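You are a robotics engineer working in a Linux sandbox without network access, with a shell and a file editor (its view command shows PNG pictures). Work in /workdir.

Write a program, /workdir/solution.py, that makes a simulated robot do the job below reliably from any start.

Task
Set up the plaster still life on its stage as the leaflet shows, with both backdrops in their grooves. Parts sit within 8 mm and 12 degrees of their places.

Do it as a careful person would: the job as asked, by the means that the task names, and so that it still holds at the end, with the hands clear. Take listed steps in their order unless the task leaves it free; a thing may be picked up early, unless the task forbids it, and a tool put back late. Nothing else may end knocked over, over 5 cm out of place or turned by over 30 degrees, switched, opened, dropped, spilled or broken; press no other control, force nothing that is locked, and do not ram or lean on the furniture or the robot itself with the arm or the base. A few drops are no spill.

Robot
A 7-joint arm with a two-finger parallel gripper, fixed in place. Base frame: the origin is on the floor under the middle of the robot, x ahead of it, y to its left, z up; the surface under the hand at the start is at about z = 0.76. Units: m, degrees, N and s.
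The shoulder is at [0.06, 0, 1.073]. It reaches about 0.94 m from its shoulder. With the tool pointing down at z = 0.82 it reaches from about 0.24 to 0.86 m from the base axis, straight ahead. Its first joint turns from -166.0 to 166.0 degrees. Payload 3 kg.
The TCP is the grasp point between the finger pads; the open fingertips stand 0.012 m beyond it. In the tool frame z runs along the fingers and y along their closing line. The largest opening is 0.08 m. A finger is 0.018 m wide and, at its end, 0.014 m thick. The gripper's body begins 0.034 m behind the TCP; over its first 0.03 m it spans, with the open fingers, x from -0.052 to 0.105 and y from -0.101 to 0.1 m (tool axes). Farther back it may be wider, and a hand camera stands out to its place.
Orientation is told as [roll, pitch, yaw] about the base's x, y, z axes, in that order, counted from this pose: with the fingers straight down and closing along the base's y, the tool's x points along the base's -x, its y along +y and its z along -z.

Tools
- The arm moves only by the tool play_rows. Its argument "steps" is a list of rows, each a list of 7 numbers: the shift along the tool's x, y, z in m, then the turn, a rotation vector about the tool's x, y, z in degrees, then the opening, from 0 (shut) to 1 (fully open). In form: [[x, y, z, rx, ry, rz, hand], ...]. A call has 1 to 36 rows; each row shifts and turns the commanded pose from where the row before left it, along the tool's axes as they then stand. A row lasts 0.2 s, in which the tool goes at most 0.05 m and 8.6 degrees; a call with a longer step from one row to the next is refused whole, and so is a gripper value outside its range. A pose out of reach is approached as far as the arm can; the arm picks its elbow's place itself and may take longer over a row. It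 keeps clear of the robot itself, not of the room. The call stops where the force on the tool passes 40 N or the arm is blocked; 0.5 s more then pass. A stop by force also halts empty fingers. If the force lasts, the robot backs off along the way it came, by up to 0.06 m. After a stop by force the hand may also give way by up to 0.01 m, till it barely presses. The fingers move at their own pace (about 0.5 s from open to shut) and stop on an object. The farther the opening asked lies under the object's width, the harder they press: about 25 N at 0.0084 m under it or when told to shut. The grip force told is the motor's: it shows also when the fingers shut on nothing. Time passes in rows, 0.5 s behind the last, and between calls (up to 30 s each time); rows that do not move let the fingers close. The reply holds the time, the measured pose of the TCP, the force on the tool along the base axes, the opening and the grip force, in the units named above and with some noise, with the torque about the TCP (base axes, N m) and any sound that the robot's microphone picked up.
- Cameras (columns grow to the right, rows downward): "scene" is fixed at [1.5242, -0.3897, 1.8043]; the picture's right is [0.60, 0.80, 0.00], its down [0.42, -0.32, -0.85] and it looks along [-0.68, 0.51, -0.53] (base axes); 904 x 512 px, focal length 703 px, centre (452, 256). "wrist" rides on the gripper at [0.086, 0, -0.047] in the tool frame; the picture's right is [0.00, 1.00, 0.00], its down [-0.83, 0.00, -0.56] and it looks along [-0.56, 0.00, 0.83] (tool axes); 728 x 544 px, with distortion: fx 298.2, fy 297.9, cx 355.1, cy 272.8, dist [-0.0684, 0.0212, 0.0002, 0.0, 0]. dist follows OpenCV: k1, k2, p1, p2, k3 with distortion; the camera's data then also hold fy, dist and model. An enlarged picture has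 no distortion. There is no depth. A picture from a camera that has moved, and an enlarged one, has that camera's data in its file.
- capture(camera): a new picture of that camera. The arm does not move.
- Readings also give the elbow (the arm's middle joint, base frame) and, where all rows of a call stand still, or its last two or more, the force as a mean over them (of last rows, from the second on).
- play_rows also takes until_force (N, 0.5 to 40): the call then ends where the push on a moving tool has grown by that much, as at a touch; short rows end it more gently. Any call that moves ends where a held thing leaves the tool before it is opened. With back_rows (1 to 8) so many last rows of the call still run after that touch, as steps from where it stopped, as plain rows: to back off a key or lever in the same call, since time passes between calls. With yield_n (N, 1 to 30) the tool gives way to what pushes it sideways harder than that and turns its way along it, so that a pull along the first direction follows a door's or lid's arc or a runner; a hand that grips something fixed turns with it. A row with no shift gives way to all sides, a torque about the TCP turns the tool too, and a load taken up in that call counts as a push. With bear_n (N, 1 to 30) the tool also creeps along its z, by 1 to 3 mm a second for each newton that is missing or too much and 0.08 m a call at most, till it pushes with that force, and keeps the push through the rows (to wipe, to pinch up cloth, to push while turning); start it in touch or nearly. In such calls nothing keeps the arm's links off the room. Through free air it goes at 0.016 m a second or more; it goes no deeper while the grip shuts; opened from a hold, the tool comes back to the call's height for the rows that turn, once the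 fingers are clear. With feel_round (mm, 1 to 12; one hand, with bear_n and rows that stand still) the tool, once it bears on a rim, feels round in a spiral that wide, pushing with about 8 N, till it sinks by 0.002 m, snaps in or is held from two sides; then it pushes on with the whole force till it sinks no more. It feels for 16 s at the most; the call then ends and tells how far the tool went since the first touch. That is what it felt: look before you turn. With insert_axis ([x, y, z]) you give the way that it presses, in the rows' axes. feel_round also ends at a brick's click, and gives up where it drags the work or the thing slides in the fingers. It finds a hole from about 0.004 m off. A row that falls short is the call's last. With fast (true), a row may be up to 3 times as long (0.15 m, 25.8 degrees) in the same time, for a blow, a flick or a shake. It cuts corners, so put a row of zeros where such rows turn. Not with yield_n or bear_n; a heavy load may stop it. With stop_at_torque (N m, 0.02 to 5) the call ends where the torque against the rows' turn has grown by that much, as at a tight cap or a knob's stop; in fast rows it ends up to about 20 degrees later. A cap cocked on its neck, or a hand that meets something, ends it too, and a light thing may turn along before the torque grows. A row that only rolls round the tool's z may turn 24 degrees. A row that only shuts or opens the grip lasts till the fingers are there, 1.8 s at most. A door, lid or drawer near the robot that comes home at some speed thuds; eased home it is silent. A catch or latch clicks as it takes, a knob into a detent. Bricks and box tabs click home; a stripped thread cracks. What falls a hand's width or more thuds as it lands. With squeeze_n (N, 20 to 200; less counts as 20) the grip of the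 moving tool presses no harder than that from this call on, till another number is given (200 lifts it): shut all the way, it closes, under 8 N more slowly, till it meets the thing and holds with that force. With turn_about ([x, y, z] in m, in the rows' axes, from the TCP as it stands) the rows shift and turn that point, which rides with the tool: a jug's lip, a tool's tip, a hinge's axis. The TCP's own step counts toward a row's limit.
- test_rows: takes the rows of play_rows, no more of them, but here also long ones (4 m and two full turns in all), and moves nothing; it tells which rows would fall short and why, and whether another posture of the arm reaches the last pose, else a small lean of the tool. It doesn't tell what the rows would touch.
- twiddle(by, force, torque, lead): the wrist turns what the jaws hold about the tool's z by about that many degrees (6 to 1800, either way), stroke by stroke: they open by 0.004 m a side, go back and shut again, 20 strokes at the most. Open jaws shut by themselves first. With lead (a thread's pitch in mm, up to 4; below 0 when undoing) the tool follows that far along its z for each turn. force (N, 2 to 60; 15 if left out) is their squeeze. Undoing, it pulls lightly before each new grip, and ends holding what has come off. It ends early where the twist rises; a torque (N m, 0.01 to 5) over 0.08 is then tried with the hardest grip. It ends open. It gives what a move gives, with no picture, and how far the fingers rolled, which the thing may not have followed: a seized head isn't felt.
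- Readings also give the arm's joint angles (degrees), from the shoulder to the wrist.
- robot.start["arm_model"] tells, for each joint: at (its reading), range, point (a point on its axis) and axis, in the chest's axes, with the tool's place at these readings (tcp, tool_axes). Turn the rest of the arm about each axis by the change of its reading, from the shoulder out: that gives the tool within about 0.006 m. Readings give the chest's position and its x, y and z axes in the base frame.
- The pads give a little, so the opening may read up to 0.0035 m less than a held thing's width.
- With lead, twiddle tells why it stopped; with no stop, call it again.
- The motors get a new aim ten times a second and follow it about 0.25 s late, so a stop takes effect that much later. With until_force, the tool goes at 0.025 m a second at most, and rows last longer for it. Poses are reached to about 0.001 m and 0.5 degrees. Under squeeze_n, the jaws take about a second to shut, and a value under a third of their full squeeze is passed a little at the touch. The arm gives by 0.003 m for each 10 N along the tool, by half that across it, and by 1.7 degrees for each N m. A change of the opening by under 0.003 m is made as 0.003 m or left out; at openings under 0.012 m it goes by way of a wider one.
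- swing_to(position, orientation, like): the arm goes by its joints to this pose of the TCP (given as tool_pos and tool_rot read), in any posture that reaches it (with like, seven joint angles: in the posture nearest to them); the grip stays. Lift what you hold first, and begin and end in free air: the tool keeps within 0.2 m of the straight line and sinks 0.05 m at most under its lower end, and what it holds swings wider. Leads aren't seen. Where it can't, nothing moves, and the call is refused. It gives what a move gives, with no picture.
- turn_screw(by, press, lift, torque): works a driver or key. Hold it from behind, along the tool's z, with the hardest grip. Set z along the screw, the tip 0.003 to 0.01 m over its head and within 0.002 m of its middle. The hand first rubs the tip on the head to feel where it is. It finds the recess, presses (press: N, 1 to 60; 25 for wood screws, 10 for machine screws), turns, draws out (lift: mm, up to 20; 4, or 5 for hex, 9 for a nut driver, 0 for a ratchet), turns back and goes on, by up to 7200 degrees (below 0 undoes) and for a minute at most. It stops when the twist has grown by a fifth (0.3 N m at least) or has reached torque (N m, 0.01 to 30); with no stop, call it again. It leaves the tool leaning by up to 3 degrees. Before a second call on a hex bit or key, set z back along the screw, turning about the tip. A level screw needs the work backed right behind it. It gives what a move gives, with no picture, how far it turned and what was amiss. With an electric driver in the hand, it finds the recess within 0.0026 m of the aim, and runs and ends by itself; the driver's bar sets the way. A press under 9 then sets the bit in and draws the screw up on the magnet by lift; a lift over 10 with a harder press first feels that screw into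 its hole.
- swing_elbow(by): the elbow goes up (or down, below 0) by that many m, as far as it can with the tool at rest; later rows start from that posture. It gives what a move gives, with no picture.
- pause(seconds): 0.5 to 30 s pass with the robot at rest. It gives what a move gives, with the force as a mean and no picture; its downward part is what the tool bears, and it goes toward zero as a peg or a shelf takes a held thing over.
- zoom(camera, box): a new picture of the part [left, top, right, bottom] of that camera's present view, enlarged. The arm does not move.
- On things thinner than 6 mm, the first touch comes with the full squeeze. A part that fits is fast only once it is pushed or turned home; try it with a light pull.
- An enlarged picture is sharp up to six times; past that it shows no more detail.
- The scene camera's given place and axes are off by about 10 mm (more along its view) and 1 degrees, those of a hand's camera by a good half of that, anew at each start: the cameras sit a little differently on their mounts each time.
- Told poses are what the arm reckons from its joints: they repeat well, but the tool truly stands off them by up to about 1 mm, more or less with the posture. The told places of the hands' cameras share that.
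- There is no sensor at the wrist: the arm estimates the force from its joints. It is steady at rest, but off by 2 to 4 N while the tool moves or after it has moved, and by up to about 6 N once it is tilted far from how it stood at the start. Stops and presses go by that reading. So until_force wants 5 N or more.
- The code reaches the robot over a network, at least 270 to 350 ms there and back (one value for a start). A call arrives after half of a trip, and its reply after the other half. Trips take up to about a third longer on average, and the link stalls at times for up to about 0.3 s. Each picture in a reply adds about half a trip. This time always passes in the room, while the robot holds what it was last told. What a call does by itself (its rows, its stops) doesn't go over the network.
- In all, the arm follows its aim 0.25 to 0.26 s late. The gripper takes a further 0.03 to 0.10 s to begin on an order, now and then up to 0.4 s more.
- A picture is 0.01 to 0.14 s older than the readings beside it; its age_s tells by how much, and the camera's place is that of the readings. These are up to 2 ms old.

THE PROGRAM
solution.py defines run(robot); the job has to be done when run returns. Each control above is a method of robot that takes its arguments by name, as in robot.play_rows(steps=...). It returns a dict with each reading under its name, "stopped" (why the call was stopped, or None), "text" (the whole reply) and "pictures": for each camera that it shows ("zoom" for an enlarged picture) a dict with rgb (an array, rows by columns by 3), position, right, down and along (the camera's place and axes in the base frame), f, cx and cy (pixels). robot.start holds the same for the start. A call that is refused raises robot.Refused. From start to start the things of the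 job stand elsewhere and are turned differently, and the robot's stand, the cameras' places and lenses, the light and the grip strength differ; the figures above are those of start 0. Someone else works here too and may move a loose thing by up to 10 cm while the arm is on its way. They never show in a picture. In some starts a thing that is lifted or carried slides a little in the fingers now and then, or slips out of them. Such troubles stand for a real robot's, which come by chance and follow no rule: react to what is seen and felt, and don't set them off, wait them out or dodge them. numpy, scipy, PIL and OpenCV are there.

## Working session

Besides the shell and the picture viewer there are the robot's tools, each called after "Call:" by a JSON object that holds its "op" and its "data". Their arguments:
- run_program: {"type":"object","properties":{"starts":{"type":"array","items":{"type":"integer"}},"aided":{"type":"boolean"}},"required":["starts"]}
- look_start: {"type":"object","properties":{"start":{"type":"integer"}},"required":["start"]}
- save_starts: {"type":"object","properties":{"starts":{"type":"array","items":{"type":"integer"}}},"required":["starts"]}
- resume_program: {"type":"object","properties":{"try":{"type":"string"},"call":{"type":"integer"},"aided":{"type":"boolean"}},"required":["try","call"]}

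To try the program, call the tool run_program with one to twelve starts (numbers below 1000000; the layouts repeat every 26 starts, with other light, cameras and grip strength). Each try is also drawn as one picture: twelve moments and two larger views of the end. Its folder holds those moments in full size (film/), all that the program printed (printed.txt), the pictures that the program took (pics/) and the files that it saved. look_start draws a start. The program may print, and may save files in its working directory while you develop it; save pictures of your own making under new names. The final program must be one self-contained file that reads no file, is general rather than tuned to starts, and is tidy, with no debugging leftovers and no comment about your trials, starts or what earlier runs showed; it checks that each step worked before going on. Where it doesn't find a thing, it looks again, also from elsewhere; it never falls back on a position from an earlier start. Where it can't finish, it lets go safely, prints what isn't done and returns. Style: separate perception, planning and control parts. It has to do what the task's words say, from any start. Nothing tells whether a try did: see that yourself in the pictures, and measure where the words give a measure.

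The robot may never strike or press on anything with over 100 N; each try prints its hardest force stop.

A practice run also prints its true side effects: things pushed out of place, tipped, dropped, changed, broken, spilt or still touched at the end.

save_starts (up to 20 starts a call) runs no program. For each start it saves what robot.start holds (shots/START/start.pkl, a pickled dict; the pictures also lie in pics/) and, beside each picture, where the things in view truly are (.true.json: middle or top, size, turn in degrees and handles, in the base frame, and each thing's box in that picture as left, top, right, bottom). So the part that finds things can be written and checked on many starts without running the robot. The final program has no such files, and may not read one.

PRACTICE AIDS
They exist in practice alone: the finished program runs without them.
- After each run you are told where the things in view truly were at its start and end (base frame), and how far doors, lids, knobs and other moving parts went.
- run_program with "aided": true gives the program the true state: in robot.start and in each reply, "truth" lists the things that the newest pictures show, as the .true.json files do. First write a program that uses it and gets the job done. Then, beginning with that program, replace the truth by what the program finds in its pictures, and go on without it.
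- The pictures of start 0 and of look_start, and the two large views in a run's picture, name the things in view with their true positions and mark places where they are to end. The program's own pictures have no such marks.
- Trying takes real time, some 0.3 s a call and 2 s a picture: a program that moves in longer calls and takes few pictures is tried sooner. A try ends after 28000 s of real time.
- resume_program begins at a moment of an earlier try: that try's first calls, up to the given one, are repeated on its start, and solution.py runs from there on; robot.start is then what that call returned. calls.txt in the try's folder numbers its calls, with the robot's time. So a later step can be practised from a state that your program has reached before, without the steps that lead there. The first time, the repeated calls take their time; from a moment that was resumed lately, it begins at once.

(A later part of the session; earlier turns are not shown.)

```bash
cd /workdir/dev; cat wrap.py wrap_drop.py w7.py; grep -n -i "stop\|Setback" ../runs/046_start138/printed.txt | head -30; grep -n -i "force" ../runs/046_start138/calls.txt | head
```

```text
import inspect as _inspect, traceback as _tb
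_LOG=[]; _STATE={'t':0,'calls':0}
def _fmt(x):
    if isinstance(x,np.ndarray): return np.array2string(x,precision=3 if np.abs(x).max()<1.5 else 1,suppress_small=True,separator=',').replace(' ','')
    if isinstance(x,(float,np.floating)): return '%.3g'%x
    if isinstance(x,(tuple,list)): return '('+','.join(map(_fmt,x))+')'
    return str(x)[:90]
def trace(*a): _STATE['f'].write('%4d %4.0fs '%(_STATE['calls'],_STATE['t'])+' '.join(map(_fmt,a))+'\n'); _STATE['f'].flush()
CAP=1700
class _Cap(Exception): pass
class _Proxy:
    def __init__(s,r): s.r=r; s.start=r.start; s.Refused=r.Refused
    def __getattr__(s,n):
        def call(**kw):
            rep=getattr(s.r,n)(**kw); _STATE['calls']+=1; _STATE['t']=rep.get('time_s',_STATE['t']); job=_STATE['job']
            if n not in('capture','zoom') and 'joint angles' in rep: _STATE['j'].write('%d %s %s\n'%(_STATE['calls'],np.round(rep['joint angles']).astype(int).tolist(),rep['tool_pos'])); _STATE['j'].flush()
            if n in('capture','zoom'):
                _LOG.append(dict(call=_STATE['calls'],who=[f.function for f in _inspect.stack(0)[1:7]],tool=job.arm.tool,opening=job.arm.opening,truth=rep.get('truth'),
                    poses=dict(job.scene.poses),held=job.scene.held and tuple(job.scene.held)[:2],doubted=set(job.scene.doubted),camera=dict(job.lookout.camera.__dict__)))
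            elif rep.get('stopped') and 'as much as was asked' not in rep['stopped']: trace('STOP',rep['stopped'])
            if _STATE['t']>CAP: trace('CAP'); raise _Cap()
            return rep
        return call
_Job=Job; _run=run
class Job(_Job):
    def __init__(s,robot): _STATE['job']=s; super().__init__(robot)
_print=print
def print(*a): _print(*a); trace('PRINT',*a)
def run(robot):
    _STATE['f']=open('trace.txt','w'); _STATE['j']=open('joints.txt','w'); t0=time.time()
    try: _run(_Proxy(robot))
    except _Cap: pass
    except Exception: _STATE['f'].write(_tb.format_exc()); raise
    finally:
        trace('real',time.time()-t0,'cpu',time.process_time()); sc=_STATE['job'].scene; pickle.dump((_LOG,(sc.bare,sc.times_seen,sc.times_bare)),open('log.pkl','wb'))

def _arm_drop(self, names, rng, seen=set()):
    """the first carry of each named thing loses it"""
    arm=self.arm; play=arm.play
    def dropping(poses,*a,**o):
        h=self.scene.held
        if h and h.name in names and h.name not in seen and len(poses)>12 and not o and _inspect.stack(0)[3].function=='_try_to_go':
            seen.add(h.name); k=int(rng.integers(1,len(poses)-2)); play(poses[:k])
            trace('DROP',h.name,k,len(poses),arm.tool[:3,3]); arm.hand=(arm.opening+0.008)/0.08
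            play(poses[k:k+2]); arm.set_opening(0.0)
            return h.name+' dropped by the drill'
        return play(poses,*a,**o)
    arm.play=dropping
def _seed(self): return np.random.default_rng(int(abs(self.arm.reply['arm_model']['tcp'][0])*1e6+self.lookout.camera.f*1000)%100000+SALT)
SALT=3; CAP=1700
_jrun=Job.run
def _drill(self):
    rng=_seed(self); names=['tube','prism']+[str(n) for n in rng.permutation(['cube','cone','ball'])[:2]]
    _arm_drop(self,names,rng); take=self.hands.take; done=[]
    def fake(name,plan):
        take(name,plan); h=self.scene.held
        if name=='cone' and name not in names and not done and self.scene.is_over('stage',plan.target):
            done.append(1); trace('FAKE SLIDE'); self.scene.held=Held(name,h.pose@pose(None,0.013*UP),h.grasp._replace(width=h.grasp.width+0.007))
    self.hands.take=fake
    _jrun(self)
Job.run=_drill
1:Setback: the arm was stopped: tube dropped by the drill.
2:Setback: the arm was stopped: cone dropped by the drill.
3:Setback: the arm was stopped: ball dropped by the drill.
4:Setback: the arm was stopped: prism dropped by the drill.
```

```bash
cd /workdir; cat src/55_planner.py
```

```text
# ======================================================================================
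# Planning: stances, transfers and pushes
# ======================================================================================

FINGER_ROOM = 0.007
RELEASE_ROOM = 0.004
LEAST_GAP = 0.0025
LEAST_SPARE = 6.0
STEEPEST_TILT = 68.0
GRIPPING_SKEW = 27.0
HOVER = 0.06
EASY_COST, FAIR_COST, ANY_COST = 5.0, 9.0, 1000.0
PULL_HOVER, PULL_SLACK = 0.005, 0.007
CUBE_RUN_UPS = np.array([0.066, 0.08, 0.094])

# A backdrop is tipped so far, dipped so deep into its groove, and slid on till so far past its end.
TIP_ANGLE, BITE, OVERRUN = 6.0, 0.006, 0.0035

Places = namedtuple("Places", "poses costs")
Stance = namedtuple("Stance", "cost tool joints place")
Transfer = namedtuple("Transfer", "cost grasp pick target")
Pry = namedtuple("Pry", "cost tool joints opening scoop hoist grasp target")
Push = namedtuple("Push", "cost tool joints opening end")


def only(T):
    return Places(T[None], np.zeros(1))


def way_out(T):
    """Upward, but between the open fingers."""
    y = T[..., :3, 1]
    return unit(UP - y[..., 2:] * y)


def tilt_of(T):
    return angle_between(T[..., :3, 2], -UP)


def travel(q, q_now):
    """The cost of the joints' way from where they are, if that is given."""
    return 0.0 if q_now is None else np.abs(q - q_now).sum(1) / 150


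def misplacement(name, T, goal):
    """How far (m) and how much turned (degrees) a thing is from a goal, or from one that looks the same."""
    goals = goal @ SYMMETRIES[name]
    distance, angle = pose_gap(T, goals)
    if name in ("tube", "cone"):
        angle = angle_between(T[:3, 2], goals[:, :3, 2])
    return distance[0], 0.0 if name == "ball" else angle.min()


def fingertip_points(rotations, opening):
    return apply(pose(rotations), boxy_shape(hand_blocks(opening)[[0, FINGER_BLOCKS // 2]]).points)


def fingertips_at(rotations, point, inward, floor):
    """Tool poses whose open fingertips, no lower than the floor, touch an upright face at a point."""
    tips = fingertip_points(rotations, FULL_OPENING)
    depth = tips @ inward
    leading = (depth > depth.max(1, keepdims=True) - 0.001)[..., None]
    position = point - (tips * leading).sum(1) / leading.sum(1)
    return pose(rotations, np.column_stack([position[:, :2], floor - tips[..., 2].min(1)]))


def fingertip_corner_at(point, direction):
    """Poses of the shut tool, with the wrist leaning in the direction, whose lowest corner is at a point."""
    heading = np.degrees(np.arctan2(direction[1], direction[0]))
    lean, quarter, off = grid([20, 28], np.arange(45, 360, 90), [-15, 0, 15]).T
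    rotations = turn(UP, heading) @ turn(EY, lean) @ turn(UP, quarter + off) @ DOWN
    tips = fingertip_points(rotations, 0.0)
    return pose(rotations, point - tips[np.arange(len(tips)), tips[..., 2].argmin(1)])


def dragged(T, point, ways):
    """The stage's poses when a point of it is drawn along each of the ways: it swings in behind the point."""
    lever = (point - T[:3, 3]) * [1, 1, 0]
    swing = np.degrees(np.cross(lever, ways)[:, 2] / (lever @ lever + 0.08 ** 2))
    return shifted(turned_about(T, point, turn(UP, swing)), ways)


class Planner:
    """Chooses what the arm can reach without touching anything that it shouldn't."""

    def __init__(self, kinematics, scene):
        self.kinematics, self.scene = kinematics, scene

    def supposing(self, without=()):
        """A planner for a copy of the scene, which may be changed to try things out."""
        scene = deepcopy(self.scene)
        scene.poses = {name: T for name, T in scene.poses.items() if name not in without}
        return Planner(self.kinematics, scene)

    def surroundings(self, *without):
        return self.scene.world(without), self.scene.clutter()

    # ---------------------------------------------------------------- stances

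    def rate(self, T, opening, surroundings, name, at):
        """The cost (infinite if impossible) of lowering the hand to each pose, at a thing; and the joint angles."""
        world, clutter = surroundings
        cost, q = np.full(len(T), np.inf), np.zeros((len(T), 7))
        hand = hand_shape(opening)
        k = np.flatnonzero(tilt_of(T) < STEEPEST_TILT)
        k = k[hand.clearance(T[k], world) > LEAST_GAP]
        to_thing = inverse(np.broadcast_to(at, T.shape)[k])
        way = [shifted(T[k], height * way_out(T[k])) for height in np.linspace(0, HOVER, 4)]
        own = np.min([hand.clearance(to_thing @ poses, SHAPES[name]) for poses in way], 0)
        gap = np.min([hand.clearance(poses, world) for poses in way], 0)
        k, own, gap = (values[(own > 0.0015) & (gap > LEAST_GAP)] for values in (k, own, gap))
        if not len(k):
            return cost, q
        q[k], spare = self.kinematics.solve(T[k])
        spare = np.minimum(spare, self.kinematics.solve(shifted(T[k], HOVER * UP), q[k])[1])
        gap = np.minimum(gap, arm_clearance(self.kinematics, q[k], world))
        cost[k] = (8 * ramp(gap, 0.014, 0.0) ** 2 + 6 * ramp(spare, 35, 0) ** 2 + (tilt_of(T[k]) / 40) ** 2
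                   + 3 * ramp(own, RELEASE_ROOM, 0.0) + 8 * ramp(hand.clearance(T[k], clutter), 0.012, -0.005))
        cost[k[(gap < LEAST_GAP) | (spare < LEAST_SPARE)]] = np.inf
        return cost, q

    def stance(self, name, places, grasp, room, surroundings, bound=ANY_COST, q_now=None):
        """The best pose of the tool with this grasp on a thing at one of the places, if it is under the bound."""
        tools = (places.poses[:, None] @ SYMMETRIES[name] @ grasp.tool).reshape(-1, 4, 4)
        at, extra = (np.repeat(values, len(SYMMETRIES[name]), 0) for values in places)
        least = np.where(tilt_of(tools) < STEEPEST_TILT, extra + (tilt_of(tools) / 40) ** 2, np.inf)
        best, best_rank, order = None, np.inf, np.argsort(least)
        for first in range(0, len(order), 150):
            k = order[first:first + 150]
            k = k[least[k] < min(bound, best_rank)]
            if not len(k):
                break
            cost, q = self.rate(tools[k], grasp.span + 2 * room, surroundings, name, at[k])
            cost += extra[k]
            rank = np.where(cost < bound, cost + travel(q, q_now), np.inf)
            i = np.argmin(rank)
            if rank[i] < best_rank:
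                best, best_rank = Stance(cost[i], tools[k[i]], q[i], at[k[i]]), rank[i]
        return best

    def can_hold(self, name, places, room, bound):
        """Whether there is a grasp on a thing at one of the places that costs less than the bound."""
        around = self.surroundings(name)
        return any(self.stance(name, places, grasp, room, around, bound) for grasp in GRASPS[name])

    # ---------------------------------------------------------------- places

    def room_at(self, name, T):
        """The gap to the other things with this one just above each of the poses."""
        others = self.scene.world((name, *BASES))
        return SHAPES[name].clearance(shifted(T, 0.02 * UP), others)

    def targets(self, name):
        """Where to set a thing down on the stage. The cube stops short: it is pushed from there."""
        goal = self.scene.goal(name)
        if name in RESTS_ON and RESTS_ON[name] in self.scene.poses:
            off = (self.scene.poses[RESTS_ON[name]] - self.scene.goal(RESTS_ON[name]))[:3, 3] * [1, 1, 0]
            goal = shifted(goal, off if name == "ball" else 0.6 * off)
        places = only(goal)
        if name == "cube":
            starts = goal @ pose(None, -CUBE_RUN_UPS[:, None] * EY)
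            push_costs = [self.cube_push(T, goal).cost for T in starts]
            places = Places(starts, 30 * (CUBE_RUN_UPS - CUBE_RUN_UPS[0]) + push_costs)
        taken = np.minimum(self.room_at(name, places.poses), self.room_at(name, goal[None])) < 0.002
        return Places(places.poses, np.where(taken, np.inf, places.costs))

    def free_spots(self, name):
        """A few roomy points on the cast board, or failing that on the table near it, and their costs."""
        board = self.scene.poses["board"]
        local = grid(np.linspace(-0.12, 0.12, 9), np.linspace(-0.055, 0.045, 5), [0])
        on_board = apply(board, local[np.linalg.norm(local - BOARD_POCKET, axis=1) > 0.045])
        cells = TABLE_CELLS[self.scene.bare & (np.linalg.norm(TABLE_CELLS - board[:3, 3], axis=1) < 0.3)]
        cells = cells[self.scene.table_margin(cells, surely=True) > 0.04]
        vacated = [name] if self.is_lying(name) else []
        cells = cells[self.scene.solids(vacated)[1:].distance(cells) > 0.05]
        spots = np.vstack([on_board, cells])
        room = self.scene.screens(vacated).distance(spots + 0.03 * UP)
        costs = (3 * ramp(room, 0.12, 0.04) + 3.0 * (spots[:, 2] < BOARD_TOP - 0.005)
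                 + 3 * ramp(STAGE.moved(self.scene.poses["stage"]).distance(spots), 0.14, 0.05))
        chosen = []
        for k in np.argsort(costs + np.linalg.norm(spots - board[:3, 3], axis=1)):
            if room[k] > 0.045 and len(chosen) < 4 and all(np.linalg.norm(spots[k] - spots[j]) > 0.07 for j in chosen):
                chosen.append(k)
        return spots[chosen], costs[chosen]

    def laid_out(self, name, attitudes, attitude_costs):
        """The places of a part in each of the attitudes at each of the free spots."""
        spots, costs = self.free_spots(name)
        heights = -(VERTICES[name] @ attitudes[:, 2].T).min(0)
        poses = pose(attitudes[None], spots[:, None] + heights[:, None] * UP)
        return Places(poses.reshape(-1, 4, 4), np.add.outer(costs, attitude_costs).ravel())

    def rests(self, name):
        """Where a thing can stand for the time being."""
        board = self.scene.poses["board"]
        if name in BACKDROPS:
            slots = np.array(self.scene.slots(name))
            elsewhere = name not in self.scene.poses or pose_gap(slots, self.scene.poses[name])[0] > 0.03
            return Places(slots, np.where((self.room_at(name, slots) > 0.002) & elsewhere, [20.0, 0.0], np.inf))
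        attitudes = board[:3, :3] @ turn(UP, {"cube": [0, 30, 60], "prism": [0, 30]}.get(name, [0]))
        costs = np.zeros(len(attitudes))
        for share in (0.4, 0.7, 1.0) if name in SAFE_LEAN else ():
            attitudes = np.concatenate([attitudes, leaning(share * SAFE_LEAN[name], 12)])
            costs = np.append(costs, [0.5 + 3 * share ** 2] * 12)
        places = self.laid_out(name, attitudes, costs)
        pocket = pose(None, apply(board, BOARD_POCKET + 0.019 * UP))[None]
        if name == "ball" and self.room_at(name, pocket)[0] > 0.015:
            return Places(np.concatenate([pocket, places.poses]), np.append(0.0, places.costs + 4))
        return places

    def lying_rests(self, name):
        """Where a part can lie, best across the arm's reach, to be stood up from there."""
        headings = np.arange(0, 360, 45)
        outward = self.kinematics.outward(self.scene.poses["board"][:3, 3])
        return self.laid_out(name, turn(UP, headings) @ LYING[name], 3 * np.abs(turn(UP, headings)[:, :, 0] @ outward))

    # ---------------------------------------------------------------- transfers

    def transfer(self, name, targets, q_now=None):
        """The best way to take a thing to one of the targets, or None."""
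        source, around = self.scene.poses[name], self.surroundings(name)
        if self.room_at(name, source[None])[0] < -0.005 or not np.isfinite(targets.costs).any():
            return None
        best, bound = None, ANY_COST
        for grasp in GRASPS[name]:
            left = bound - grasp.cost
            pick = self.stance(name, only(source), grasp, FINGER_ROOM, around, left - targets.costs.min(), q_now)
            place = pick and self.stance(name, targets, grasp, RELEASE_ROOM, around, left - pick.cost)
            if place:
                bound = grasp.cost + pick.cost + place.cost
                best = Transfer(bound, grasp, pick, place.place)
        return best

    def pry(self, name, targets, q_now=None):
        """The best way to get a finger under a fallen backdrop, raise it and take it to one of the targets; or None."""
        around, hooked = self.surroundings(name), []
        for T, opening in product(self.scene.poses[name] @ SYMMETRIES[name], {hook.opening for hook in HOOKS[name]}):
            hooks = [hook for hook in HOOKS[name] if hook.opening == opening and hook.side * T[2, 1] > 0]
            if hooks:
                costs, q = self.rate(T @ [hook.start for hook in hooks], opening, around, name, T)
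                costs += np.array([hook.cost for hook in hooks]) + travel(q, q_now)
                hooked += [(cost, T, hook, joints) for cost, hook, joints in zip(costs, hooks, q) if cost < ANY_COST]
        best, bound = None, ANY_COST
        for cost, T, hook, q in sorted(hooked, key=lambda each: each[0])[:150]:
            if cost > bound:
                break
            end = T @ hook.tool
            if hand_shape(hook.opening).clearance(between(T @ hook.start, end, 0.005, 5), around[0]).min() < 0.001:
                continue
            ways = [self.raising(name, T, hook, q, pull) for pull in (0.0, 0.04, 0.08)]
            lift_cost, scoop, hoist = min(ways, key=lambda way: way[0])
            place = self.stance(name, targets, hook.grasp, RELEASE_ROOM, around, bound - cost - lift_cost)
            if place:
                bound = cost + lift_cost + place.cost
                best = Pry(bound, T @ hook.start, q, hook.opening, scoop, hoist, hook.grasp, place.place)
        return best

    def raising(self, name, T, hook, q, pull):
        """The cost, and the tool's ways with open and with shut fingers, of raising a hooked backdrop.

        It turns up about its far side, which is drawn in by the pull once it is gripped."""
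        tool, grip, corners = T @ hook.tool, hook.grasp.tool, CORNERS * BACKDROPS[name].half
        skew = rotation_vector(hook.tool[:3, :3] @ grip[:3, :3].T)
        share = np.linspace(0, 1, 7)[:, None]
        shut = (1 - share) * np.degrees(np.linalg.norm(skew)) < GRIPPING_SKEW
        shut[0] = False
        plates = T @ pose(Rotation.from_rotvec(share * skew).as_matrix(), grip[:3, 3]) @ pose(None, -grip[:3, 3])
        plates = shifted(plates, shut * (tool - T @ grip)[:3, 3])
        moves = apply(plates, corners) - apply(T, corners)
        ways = -moves[:, np.argmin(apply(plates[-1], corners)[:, 2])]
        ways -= pull * np.cumsum(shut, 0) / shut.sum() * unit(tool[:3, 2] * [1, 1, 0])
        ways[:, 2] = -moves[..., 2].min(1) + 0.01 * share[:, 0]
        lift = shifted(tool, np.vstack([ways, ways[-1] + 0.03 * UP]))
        scoop, hoist = np.split(lift, [np.sum(~shut)])
        world = self.scene.world([name])
        if (hand_shape(hook.opening).clearance(scoop, world).min() < 0.001
                or hand_shape(hook.grasp.span).clearance(hoist, world).min() < LEAST_GAP
                or self.kinematics.solve(lift, q)[1].min() < LEAST_SPARE):
            return np.inf, scoop, hoist
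        gaps = SHAPES[name].clearance(shifted(plates, ways)[1:], self.scene.world((name, *BASES, *PARTS)))
        return 20 * pull + 400 * max(-0.001 - gaps.min(), 0), scoop, hoist

    def is_lying(self, name):
        T = self.scene.poses.get(name)
        return name in LYING and T is not None and misplacement(name, T, np.eye(4))[1] > 40

    def way_aside(self, name, q_now=None):
        """The best transfer of a thing to a rest, upright if it can be; or None."""
        if name in BACKDROPS:
            return self.transfer(name, self.rests(name), q_now) or self.pry(name, self.rests(name), q_now)
        return (self.transfer(name, self.rests(name), q_now)
                or (self.transfer(name, self.lying_rests(name), q_now) if self.is_lying(name) else None))

    def way_to_stage(self, name, q_now=None):
        """The best transfer of a thing to the stage, or to a rest where it can be gripped anew for that; or None."""
        targets = self.targets(name)
        direct = self.transfer(name, targets, q_now)
        if name in BACKDROPS:
            fallen = self.scene.slot_of(name) is None
            return direct or (self.pry(name, targets, q_now) or self.way_aside(name, q_now) if fallen else None)
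        if direct and (direct.cost < FAIR_COST or not self.is_lying(name)):
            return direct
        if not direct and not self.can_hold(name, targets, RELEASE_ROOM, ANY_COST):
            return None
        return (self.transfer(name, self.rests(name), q_now) or direct) if direct else self.way_aside(name, q_now)

    def hindrance(self, name, way):
        """A thing that has to be put aside so that the way, a method of the planner, finds a transfer; or None."""
        poses = self.scene.poses
        ends = np.array([poses[name][:3, 3], self.scene.goal(name)[:3, 3]])
        gaps = {other: SHAPES[other].blocks.moved(poses[other]).distance(ends).min()
                for other in PLACES if other != name and other in poses}
        near = [other for other in gaps if gaps[other] < 0.16]
        near.sort(key=lambda other: (self.scene.is_over("stage", poses[other]), other in BACKDROPS, gaps[other]))
        for count, other in enumerate(near, 1):
            if way(self.supposing(without=near[:count]), name):
                return other
        return None

    def stranded_by(self, name, names):
        """One of the named parts that the hand can take now, but hardly once this thing is in its place; or None."""
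        then = self.supposing()
        then.scene.poses[name] = self.scene.goal(name)
        for other in names:
            if other in PARTS and other != name and self.scene.knows(other):
                source = only(self.scene.poses[other])
                if (pose_gap(source.poses[0], then.scene.poses[name])[0] < 0.22
                        and not then.can_hold(other, source, FINGER_ROOM, FAIR_COST)
                        and self.can_hold(other, source, FINGER_ROOM, FAIR_COST)):
                    return other
        return None

    def lead_in(self, slot, tool, q, run_up):
        """For the held backdrop, seated with the tool at this pose: the best end to lead with, as a direction
        along the groove, and the tool's pose with the backdrop tipped up on that end's corner."""
        name, held, grasp = self.scene.held
        body, things = hand_shape(grasp.span) + SHAPES[name].moved(held), self.scene.world(BASES)
        half_width, _, half_height = BACKDROPS[name].half
        choices = []
        for along in (slot[:3, 0], -slot[:3, 0]):
            corner = slot[:3, 3] + half_width * along - half_height * UP
            tipped = turned_about(tool, corner, turn(np.cross(UP, along), TIP_ANGLE))
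            ends = shifted(tipped, np.outer([-run_up, OVERRUN], along) + 0.02 * UP)
            gap, spare = body.clearance(ends, things).min(), self.kinematics.solve(ends, q)[1].min()
            lever = (corner - tool[:3, 3]) @ along
            choices.append((4 * ramp(gap, 0.008, -0.008) + ramp(spare, 20, -20) + lever / 0.05, along, tipped))
        return min(choices, key=lambda choice: choice[0])[1:]

    # ---------------------------------------------------------------- pushes

    def push(self, name, T, touches, way, opening, standoff, q_now=None):
        """The best of the touching poses from which to push a thing at T along the way."""
        around = self.surroundings(name)
        starts, ends = shifted(touches, -standoff * unit(way)), shifted(touches, way)
        cost, q = self.rate(starts, opening, around, name, T)
        cost += self.rate(ends, opening, around, name, shifted(T, way + standoff * unit(way)))[0]
        k = np.argmin(cost + travel(q, q_now))
        return Push(cost[k] / 2, starts[k], q[k], opening, ends[k])

    def cube_push(self, T, goal, q_now=None):
        """Pushing the cube to the goal by its front, with the flat back of an open finger."""
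        normal = goal[:3, 1]
        way = (goal[:3, 3] - T[:3, 3]) * [1, 1, 0]
        tilts = goal[:3, :3] @ turn(EY, np.arange(-40, 41, 10))
        rotations = np.concatenate([tilts @ DOWN, tilts @ DOWN @ turn(UP, 180)])
        touches = fingertips_at(rotations, T[:3, 3] - 0.024 * normal, normal, STAGE_TOP + 0.034)
        return self.push("cube", T, touches, way, FULL_OPENING, 0.007, q_now)

    def can_set(self, names, bound):
        """Whether the arm can set these things on the stage, one after the other, each for less than the bound."""
        trial = self.supposing()
        for name in names:
            if not trial.can_hold(name, trial.targets(name), RELEASE_ROOM, bound):
                return False
            trial.scene.poses[name] = trial.scene.goal(name)
        return True

    def stage_wish(self, names, allowance):
        """The shift toward the robot that the stage needs for these things to be set on it; None if it needs none.

        Within the allowance it is shifted for ease, beyond it only as far as it must be."""
        stage = self.scene.poses["stage"]
        inward = -self.kinematics.outward(stage[:3, 3])
        trial = self.supposing(without=["board", *names])
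        trial.scene.bare[:] = True
        for nearer in np.arange(0, 0.15, 0.011):
            trial.scene.move_base("stage", shifted(stage, nearer * inward))
            if trial.can_set(names, EASY_COST if nearer + 0.011 <= allowance else ANY_COST):
                return (nearer + 0.005) * inward if nearer else None
        return None

    def stage_pull(self, aim):
        """A pull, by a fingertip's corner in an empty groove, that brings the stage near to a pose; or None."""
        stage, riders = self.scene.poses["stage"], self.scene.riders("stage")
        wish = (aim - stage)[:3, 3]
        world, clutter = self.surroundings("stage", *riders)
        others = Shape(world.blocks[1:], np.vstack([world.points, clutter.points]))
        least_gap = min(0.004, SHAPES["stage"].clearance(stage[None], others)[0] - 0.001)
        options = []
        for name, share, heading in product(BACKDROPS.keys() - riders, np.linspace(-1, 1, 5), range(-75, 76, 15)):
            slot, direction = self.scene.goal(name), turn(UP, heading) @ unit(wish)
            lengthwise = direction @ slot[:3, 0]
            if abs(lengthwise) > 0.8 and share != np.sign(lengthwise):
                continue
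            point = np.append(apply(slot, share * (BACKDROPS[name].half[0] - 0.005) * EX)[:2], STAGE_TOP)
            ways = np.outer(np.linspace(1, 0.25, 4), direction) * min(0.06, wish @ wish / (wish @ direction))
            ends = dragged(stage, point, ways)
            fine = ((SHAPES["stage"].clearance(ends, others) > least_gap)
                    & (self.scene.steadiness(ends) > min(0, self.scene.steadiness(stage))))
            (miss, angle), gain = pose_gap(ends, aim), (ends - stage)[:, :3, 3] @ unit(wish)
            costs = np.where(fine & (gain > 0.005), 200 * (miss - 2 * gain) + (angle / 6) ** 2, np.inf)
            options.append((costs.min(), point, ways[np.argmin(costs)]))
        best, bound = None, ANY_COST
        for cost, point, way in sorted(options, key=lambda option: option[0]):
            if cost < bound:
                touches = fingertip_corner_at(point + PULL_HOVER * UP, unit(way))
                pull = self.push("stage", stage, touches, way + PULL_SLACK * unit(way), 0.0, 0.0)
                if cost + pull.cost < bound:
                    best, bound = pull, cost + pull.cost
        return best
```

```bash
cd /workdir; cat src/57_routes.py src/60_arm.py
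```

```text
# ======================================================================================
# Planning: viewpoints and routes
# ======================================================================================

CRUISE_FLOOR, VIEWING_FLOOR = TABLE + 0.1, TABLE + 0.15
CRUISE_GAP = 0.018

# A thing is lifted by the hover, carried no lower than the floor, and may sag in the fingers.
Carriage = namedtuple("Carriage", "hover floor sag")
CARRIAGE = {**dict.fromkeys(PARTS, Carriage(0.034, TABLE + 0.05, 0.013)),
            **dict.fromkeys(BACKDROPS, Carriage(0.045, TABLE + 0.075, 0.025))}

# The points of a route, as shares of its length; and how far its middle may bow toward the robot.
SHARES = np.linspace(0, 1, 40)[:, None]
BOWS = (0.0, 0.04, -0.04, 0.1, -0.08, -0.12)

Sights = namedtuple("Sights", "directions costs")


class Load(namedtuple("Load", "body held carriage")):
    """The shape of the hand together with what it holds, the shape of that alone, and how it is carried."""

    def gaps(self, path, world):
        gaps = self.body.clearance(path, world)
        if self.held:
            gaps = np.minimum(gaps, self.held.clearance(shifted(path, -self.carriage.sag * UP), world))
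        return gaps


def raised(path, rise, is_tight):
    """The path, moved along the rise in ramps just high enough for it to be tight nowhere; or None."""
    needed = np.zeros(len(path))
    ramps = 0.45 * np.maximum(np.abs(SHARES - SHARES.T) - 0.06, 0)
    while needed.max() < 0.26:
        lifts = (needed - ramps).max(1)
        lifted = shifted(path, lifts[:, None] * rise)
        tight = is_tight(lifted)
        if not tight.any():
            return lifted
        needed[tight] = lifts[tight] + 0.015
    return None


class Navigator:
    """Finds places to look from, and free ways for the hand with what it holds."""

    def __init__(self, kinematics, scene):
        self.kinematics, self.scene = kinematics, scene

    def load(self, opening):
        hand, held = hand_shape(opening), self.scene.held
        if held is None:
            return Load(hand, None, None)
        thing = SHAPES[held.name].moved(held.pose)
        return Load(hand + thing, thing, CARRIAGE[held.name])

    def sights_about(self, target, out, side):
        """A line of sight that leans outward and sideways from straight down; or, if need be, more outward."""
        outward, more = self.kinematics.outward(target), np.array([0.0, 0.3, 0.7])
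        wanted = unit(out * outward + side * np.cross(UP, outward) - UP)
        return Sights(unit(wanted + more[:, None] * outward), 600 * more)

    def open_sights(self, points, distance, screens, earlier, normal=None):
        """Lines of sight that show the points, best unlike the earlier ones and not along a face with this normal."""
        target = points.mean(0)
        directions = unit(np.vstack([ring(0.25, -1, 6), ring(0.5, -1, 12), ring(0.85, -1, 12)]))
        costs = np.array([1500 * screens.crossed(target - distance * d, points).mean() for d in directions])
        costs += 100 * ramp(directions[:, 2], -0.85, -0.75)
        costs += 100 * ramp(directions @ self.kinematics.outward(target), 0.1, -0.5)
        for age, direction in enumerate(earlier[::-1]):
            costs += 900 / (1 + age) * ramp(angle_between(directions, direction), 48, 10) ** 2
        if normal is not None:
            costs += 900 * ramp(np.abs(directions @ normal), 0.55, 0.1)
        return Sights(directions, costs)

    def viewpoints(self, camera, target, sights, distance, q_now, load, roll=None):
        """Stances, unlike each other and the best first, whose camera looks at the target along one of the sights."""
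        cheapest = np.argsort(sights.costs)[:14]
        k, farther, pitch, spin = grid(cheapest, [0, 0.06, 0.14], [0, -14], np.arange(0, 360, 15)).T
        sight = sights.directions[k.astype(int)]
        axes = turn(sight, spin) @ axes_from_z(sight, [0.6, 0.8, 0]) @ turn(EX, pitch)
        T = pose(axes, target - (distance + farther)[:, None] * sight) @ inverse(camera.mount)
        cost = sights.costs[k.astype(int)] + 1500 * farther - pitch
        fine = (tilt_of(T) < STEEPEST_TILT) & (apply(T, load.body.blocks.corners())[..., 2].min(1) > VIEWING_FLOOR)
        if not fine.any():
            return
        T, cost = T[fine], cost[fine]
        q, spare = self.kinematics.solve(T)
        cost += np.abs(q - q_now) @ [1, 1, 1, 1, 1, 1, 0.5] + (0 if roll is None else 3 * np.abs(q[:, 6] - roll))
        order, world = np.argsort(cost), self.scene.world()
        order = order[spare[order] > 12]
        given = []
        for k in np.array_split(order, len(order) // 60 + 1):
            clear = (load.body.clearance(T[k], world) > 0.025) & (arm_clearance(self.kinematics, q[k], world) > 0.02)
            for i in k[clear]:
                if all(np.abs(q[i] - other).max() > 30 for other in given):
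                    given.append(q[i])
                    yield Stance(cost[i], T[i], q[i], None)

    def route(self, start, q_start, goal, q_goal, load):
        """The legs (up, across, down) of a free way between two poses, or None.

        It leaves room for a held thing to sag in the fingers, and is the one on which a slip would do least harm."""
        world, ends = self.scene.world(), np.array([start, goal])
        joints = q_start + SHARES * (q_goal - q_start)
        rotations = self.kinematics.forward(joints)[0][:, :3, :3]
        floors = [load.carriage.floor if load.held else CRUISE_FLOOR]
        if pose_gap(start, goal)[1] < 20 and np.linalg.norm(goal[:2, 3] - start[:2, 3]) < 0.03:
            rotations = Slerp([0, 1], Rotation.from_matrix(ends[:, :3, :3]))(SHARES[:, 0]).as_matrix()
            floors.insert(0, TABLE)
        direct = pose(rotations, (1 - SHARES) * start[:3, 3] + SHARES * goal[:3, 3])
        direct[[0, -1]] = ends
        lowest = apply(direct, load.body.points)[..., 2].min(1, keepdims=True)
        inward = -self.kinematics.outward(direct[:, :3, 3])
        end_gaps = load.gaps(ends, world) - 0.003
        end_spare = min(0.0, self.kinematics.solve(ends, joints[[0, -1]])[1].min() - 3)

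        def is_tight(path):
            from_ends = np.linalg.norm(path[:, None, :2, 3] - ends[:, :2, 3], axis=2)
            return load.gaps(path, world) < np.minimum((end_gaps + 0.25 * from_ends).min(1), CRUISE_GAP)

        def ways(floor, pull):
            rise = floor - lowest if load.held and floor > TABLE else np.maximum(floor - lowest, 0)
            for bow in BOWS if floor > TABLE else [0.0]:
                low = shifted(direct, rise * UP + bow * np.sin(np.pi * SHARES) * inward)
                across = raised(low, UP + pull * inward, is_tight)
                if across is not None:
                    yield [between(start, across[0], 0.01, 5), across, between(across[-1], goal, 0.01, 5)]

        for floor, pull in product(floors, (0.0, 0.3, 0.7)):
            for legs in sorted(ways(floor, pull), key=self.exposure) if load.held else ways(floor, pull):
                path = np.concatenate(legs)
                guess = np.concatenate([[q_start] * len(legs[0]), joints, [q_goal] * len(legs[2])])
                q, spare = self.kinematics.solve(path, guess)
                if (spare.min() >= end_spare and not is_tight(path).any()
                        and arm_clearance(self.kinematics, q, world).min() > 0):
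                    return legs
        return None

    def exposure(self, legs):
        """The risk to the held thing along a way: it grows with the height, near the table's edge and over others."""
        spots = apply(np.concatenate(legs), self.scene.held.pose[:3, 3])
        below = spots * [1, 1, 0] + (TABLE + 0.04) * UP
        danger = (1 + 4 * ramp(self.scene.table_margin(spots, surely=True), 0.15, 0.0)
                  + 2 * ramp(self.scene.screens().distance(below), 0.06, 0.01))
        return np.linalg.norm(np.diff(spots, axis=0), axis=1) @ (danger * (spots[:, 2] - TABLE))[1:]


# ======================================================================================
# Control: the arm
# ======================================================================================

ROWS_PER_CALL = 36
BRISK, STEADY, SLOW, CREEP = 0.036, 0.02, 0.008, 0.0012
DEGREES_PER_METRE = 220.0
GUARD_FORCE, TOUCH_FORCE = 11.0, 6.0


class Setback(Exception):
    """A step did not go as planned."""


class NoView(Setback):
    """The camera can't be brought to see a place."""


class Impasse(Exception):
    """The job can't be finished."""


def tool_pose(reply):
    return pose(Rotation.from_euler("xyz", reply["tool_rot"], degrees=True).as_matrix() @ DOWN, reply["tool_pos"])


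def paced(start, path, step):
    """Poses along the path, one for each row, that speed up to the step and slow down again."""
    path = np.concatenate([start[None], np.reshape(path, (-1, 4, 4))])
    distance, angle = pose_gap(path[:-1], path[1:])
    along = np.concatenate([[0], np.cumsum(np.maximum(distance, angle / DEGREES_PER_METRE) + 1e-9)])
    n = int(np.ceil(along[-1] / step)) + 2 * (along[-1] > SLOW)
    speeds = np.minimum(np.minimum(np.arange(1, n + 1), np.arange(n, 0, -1)), 2)
    marks = np.minimum(np.cumsum(speeds) / speeds.sum() * along[-1], along[-1])
    return pose(Slerp(along, Rotation.from_matrix(path[:, :3, :3]))(marks).as_matrix(),
                np.stack([np.interp(marks, along, p) for p in path[:, :3, 3].T], 1))


class Arm:
    """Moves the tool through poses in the base frame, and keeps the latest readings."""

    def __init__(self, robot):
        self.robot = robot
        self.hand = 1.0
        self._note(robot.start)

    def _note(self, reply):
        self.reply = reply
        self.tool, self.joints = tool_pose(reply), unmirrored(np.array(reply["joint angles"], float))
        self.opening = reply["finger_gap"]

    def play(self, poses, **options):
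        """One row for each pose; gives the reason if the arm was stopped on the way."""
        steps = inverse(np.concatenate([self.tool[None], poses[:-1]])) @ poses
        turns = Rotation.from_matrix(steps[:, :3, :3]).as_rotvec(degrees=True)
        rows = np.column_stack([steps[:, :3, 3], turns, np.full(len(steps), self.hand)]).tolist()
        for first in range(0, len(rows), ROWS_PER_CALL):
            try:
                self._note(self.robot.play_rows(steps=rows[first:first + ROWS_PER_CALL], **options))
            except self.robot.Refused as refusal:
                return str(refusal)
            if self.reply["stopped"]:
                return self.reply["stopped"]
        return None

    def follow(self, legs, step, **options):
        """Goes along the legs of a way, with one step or one for each leg; gives the reason if it was stopped."""
        poses = [self.tool[None]]
        for leg, leg_step in zip(legs, np.resize(step, len(legs))):
            poses.append(paced(poses[-1][-1], leg, leg_step))
        return self.play(np.concatenate(poses[1:]), **options)

    def move(self, legs, step, **options):
        """Goes along a way that should be free."""
        stopped = self.follow(legs, step, **options)
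        if stopped:
            raise Setback(f"the arm was stopped: {stopped}")

    def settle(self, T, distance=0.0006, angle=0.15):
        """Goes the last bit to a pose, till the readings agree with it."""
        for _ in range(2):
            if np.all(np.array(pose_gap(self.tool, T)) < [distance, angle]):
                return
            self.play(np.concatenate([paced(self.tool, T, SLOW), [T, T]]))

    def set_opening(self, opening):
        hand = float(np.clip(opening / FULL_OPENING, 0, 1))
        if hand != self.hand:
            self.hand = hand
            self.play(np.array([self.tool] * 3))

    def loosen(self, opening, T):
        """Opens the fingers while going to a pose close by."""
        self.hand = opening / FULL_OPENING
        self.play(np.concatenate([self.tool[None], paced(self.tool, T, 0.004), [T, T]]), until_force=2 * GUARD_FORCE)

    def lower(self, level, beyond):
        """Goes straight down, slowly near the level, till something is touched or it is that far below the level.

        Tells whether something was touched."""
        for _ in range(2):
            here = self.tool[2, 3]
            legs = [shifted(self.tool, (min(z, here) - here) * UP) for z in (level + 0.008, level - beyond)]
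            touched = self.follow(legs, [2 * CREEP, CREEP], until_force=TOUCH_FORCE)
            if not touched or self.tool[2, 3] < level + 0.004:
                break
        return bool(touched)


class Eyes:
    """Takes pictures with the hand camera."""

    def __init__(self, robot, arm):
        self.robot, self.arm = robot, arm
        self.camera = Camera(robot.start["pictures"]["wrist"], arm.tool)

    def wide(self):
        picture = self.robot.capture(camera="wrist")["pictures"]["wrist"]
        return View(picture, self.camera, self.arm.tool, self.arm.opening)

    def close(self, points, border=0.01):
        """An enlarged picture that takes in the points, as far as they are in view."""
        camera = self.camera
        local = apply(inverse(self.arm.tool @ camera.mount @ camera.error), points)
        depth = np.maximum(local[:, 2:], 0.01)
        pixels, margin = camera.centre + camera.f * local[:, :2] / depth, camera.f * border / depth
        low = np.clip((pixels - margin).min(0), 0, camera.size)
        high = np.clip((pixels + margin).max(0), 0, camera.size)
        size = camera.size * np.clip(((high - low) / camera.size).max(), 1 / 5, 0.99)
        corner = np.clip((low + high - size) / 2, 0, camera.size - size)
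        box = [int(value) for value in (*corner, *(corner + size))]
        picture = self.robot.zoom(camera="wrist", box=box)["pictures"]["zoom"]
        return View(picture, camera, self.arm.tool, self.arm.opening)


class Mover:
    """Takes the hand, and what it holds, along free routes."""

    def __init__(self, arm, navigator):
        self.arm, self.navigator, self.scene = arm, navigator, navigator.scene

    def _try_to_go(self, goal, q_near, stop_above=False):
        q_goal = self.navigator.kinematics.solve(goal, q_near)[0][0]
        legs = self.navigator.route(self.arm.tool, self.arm.joints, goal, q_goal, self.navigator.load(self.arm.opening))
        if legs is not None:
            self.arm.move(legs[:2] if stop_above else legs, [STEADY, STEADY if self.scene.held else BRISK, STEADY])
        return legs is not None

    def go(self, stance, height, stop_above=False):
        """Goes to a height above a stance, or only to where the way down to it begins."""
        if not self._try_to_go(shifted(stance.tool, height * way_out(stance.tool)), stance.joints, stop_above):
            raise Setback("there is no free route")

    def face(self, camera, target, sights, distance, roll=None):
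        """Brings the camera to look at the target; tells whether that could be done."""
        load = self.navigator.load(self.arm.opening)
        stances = self.navigator.viewpoints(camera, target, sights, distance, self.arm.joints, load, roll)
        return any(self._try_to_go(stance.tool, stance.joints) for stance in islice(stances, 3))

    def slide(self, T, step=SLOW):
        """Goes straight to a pose near the things, and gives up if it meets anything."""
        self.arm.move([between(self.arm.tool, T, 0.01, 5)], step, until_force=GUARD_FORCE)

    def rise(self, height):
        self.arm.follow([shifted(self.arm.tool, height * way_out(self.arm.tool))], SLOW)
```

```bash
cd /workdir/dev; grep -n "STOP" ../runs/046_start*/trace.txt | head -20; echo; grep -n -B2 -A14 "FAKE SLIDE" ../runs/046_start132/trace.txt | cut -c1-170; for s in 130 131 132 133 134 135 136 137 138 139 140 141; do echo $s $(grep -c "FAKE" ../runs/046_start$s/trace.txt) $(grep -c "has slid" ../runs/046_start$s/trace.txt); done
```

```text
../runs/046_start130/trace.txt:196: 318  804s STOP stopped in row 6: the held thing left the tool; the commanded pose is now the measured one
../runs/046_start130/trace.txt:209: 340  857s STOP stopped in row 4: the held thing left the tool; the commanded pose is now the measured one
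../runs/046_start130/trace.txt:282: 484 1210s STOP stopped in row 11: the held thing left the tool; the commanded pose is now the measured on
../runs/046_start130/trace.txt:312: 510 1278s STOP stopped in row 12: the held thing left the tool; the commanded pose is now the measured on
../runs/046_start138/trace.txt:109: 201  507s STOP stopped in row 12: the force on the tool passed its limit at 40 N (the readings are from a
../runs/046_start141/trace.txt:262: 325  839s STOP stopped in row 6: the held thing left the tool; the commanded pose is now the measured one

184- 269  712s follow cone 1 1.39 [-1.292,-0.272,0.] 0.00257
185- 274  722s grip cone 0.0204 0.0214 [0.5,-0.5,1.5]
186: 275  725s FAKE SLIDE
187- 275  725s PRINT Setback: the cone can't be set down as it is held.
188- 276  727s PRINT Setback: there is no place to put the cone aside.
189- 287  761s follow board 3 1.68 [-0.144,0.059,0.] 0.0367
190- 287  761s follow cone 3 1.61 [0.8,-0.,2.3] 0.369
191- 287  761s follow ball 3 1.87 [0.617,0.044,0.093] 0
192- 287  761s follow prism 3 1.58 [-0.13,-0.062,-0.022] 0.6
193- 287  761s STEP cone
194- 291  772s follow cone 2 1.51 [0.077,0.323,0.265] 0.225
195- 291  772s follow prism 2 1.43 [-0.146,0.229,-0.125] 0.45
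196- 291  772s plan cone True 4.75 [0.,0.,12.] 0 Transfer 0.17 0
197- 294  778s follow cone 1 1.71 [-0.242,-0.312,0.] 0.000886
198- 299  788s grip cone 0.0207 0.0214 [0.7,-1.1,1.8]
199- 300  792s carry 4.78 0 51.7
200- 302  800s follow stage 1 2.22 [-0.047,-0.361,0.] 0.254
130 0 0
131 0 0
132 1 0
133 0 0
134 0 0
135 0 0
136 0 0
137 0 0
138 0 0
139 0 0
140 0 0
141 1 0
```

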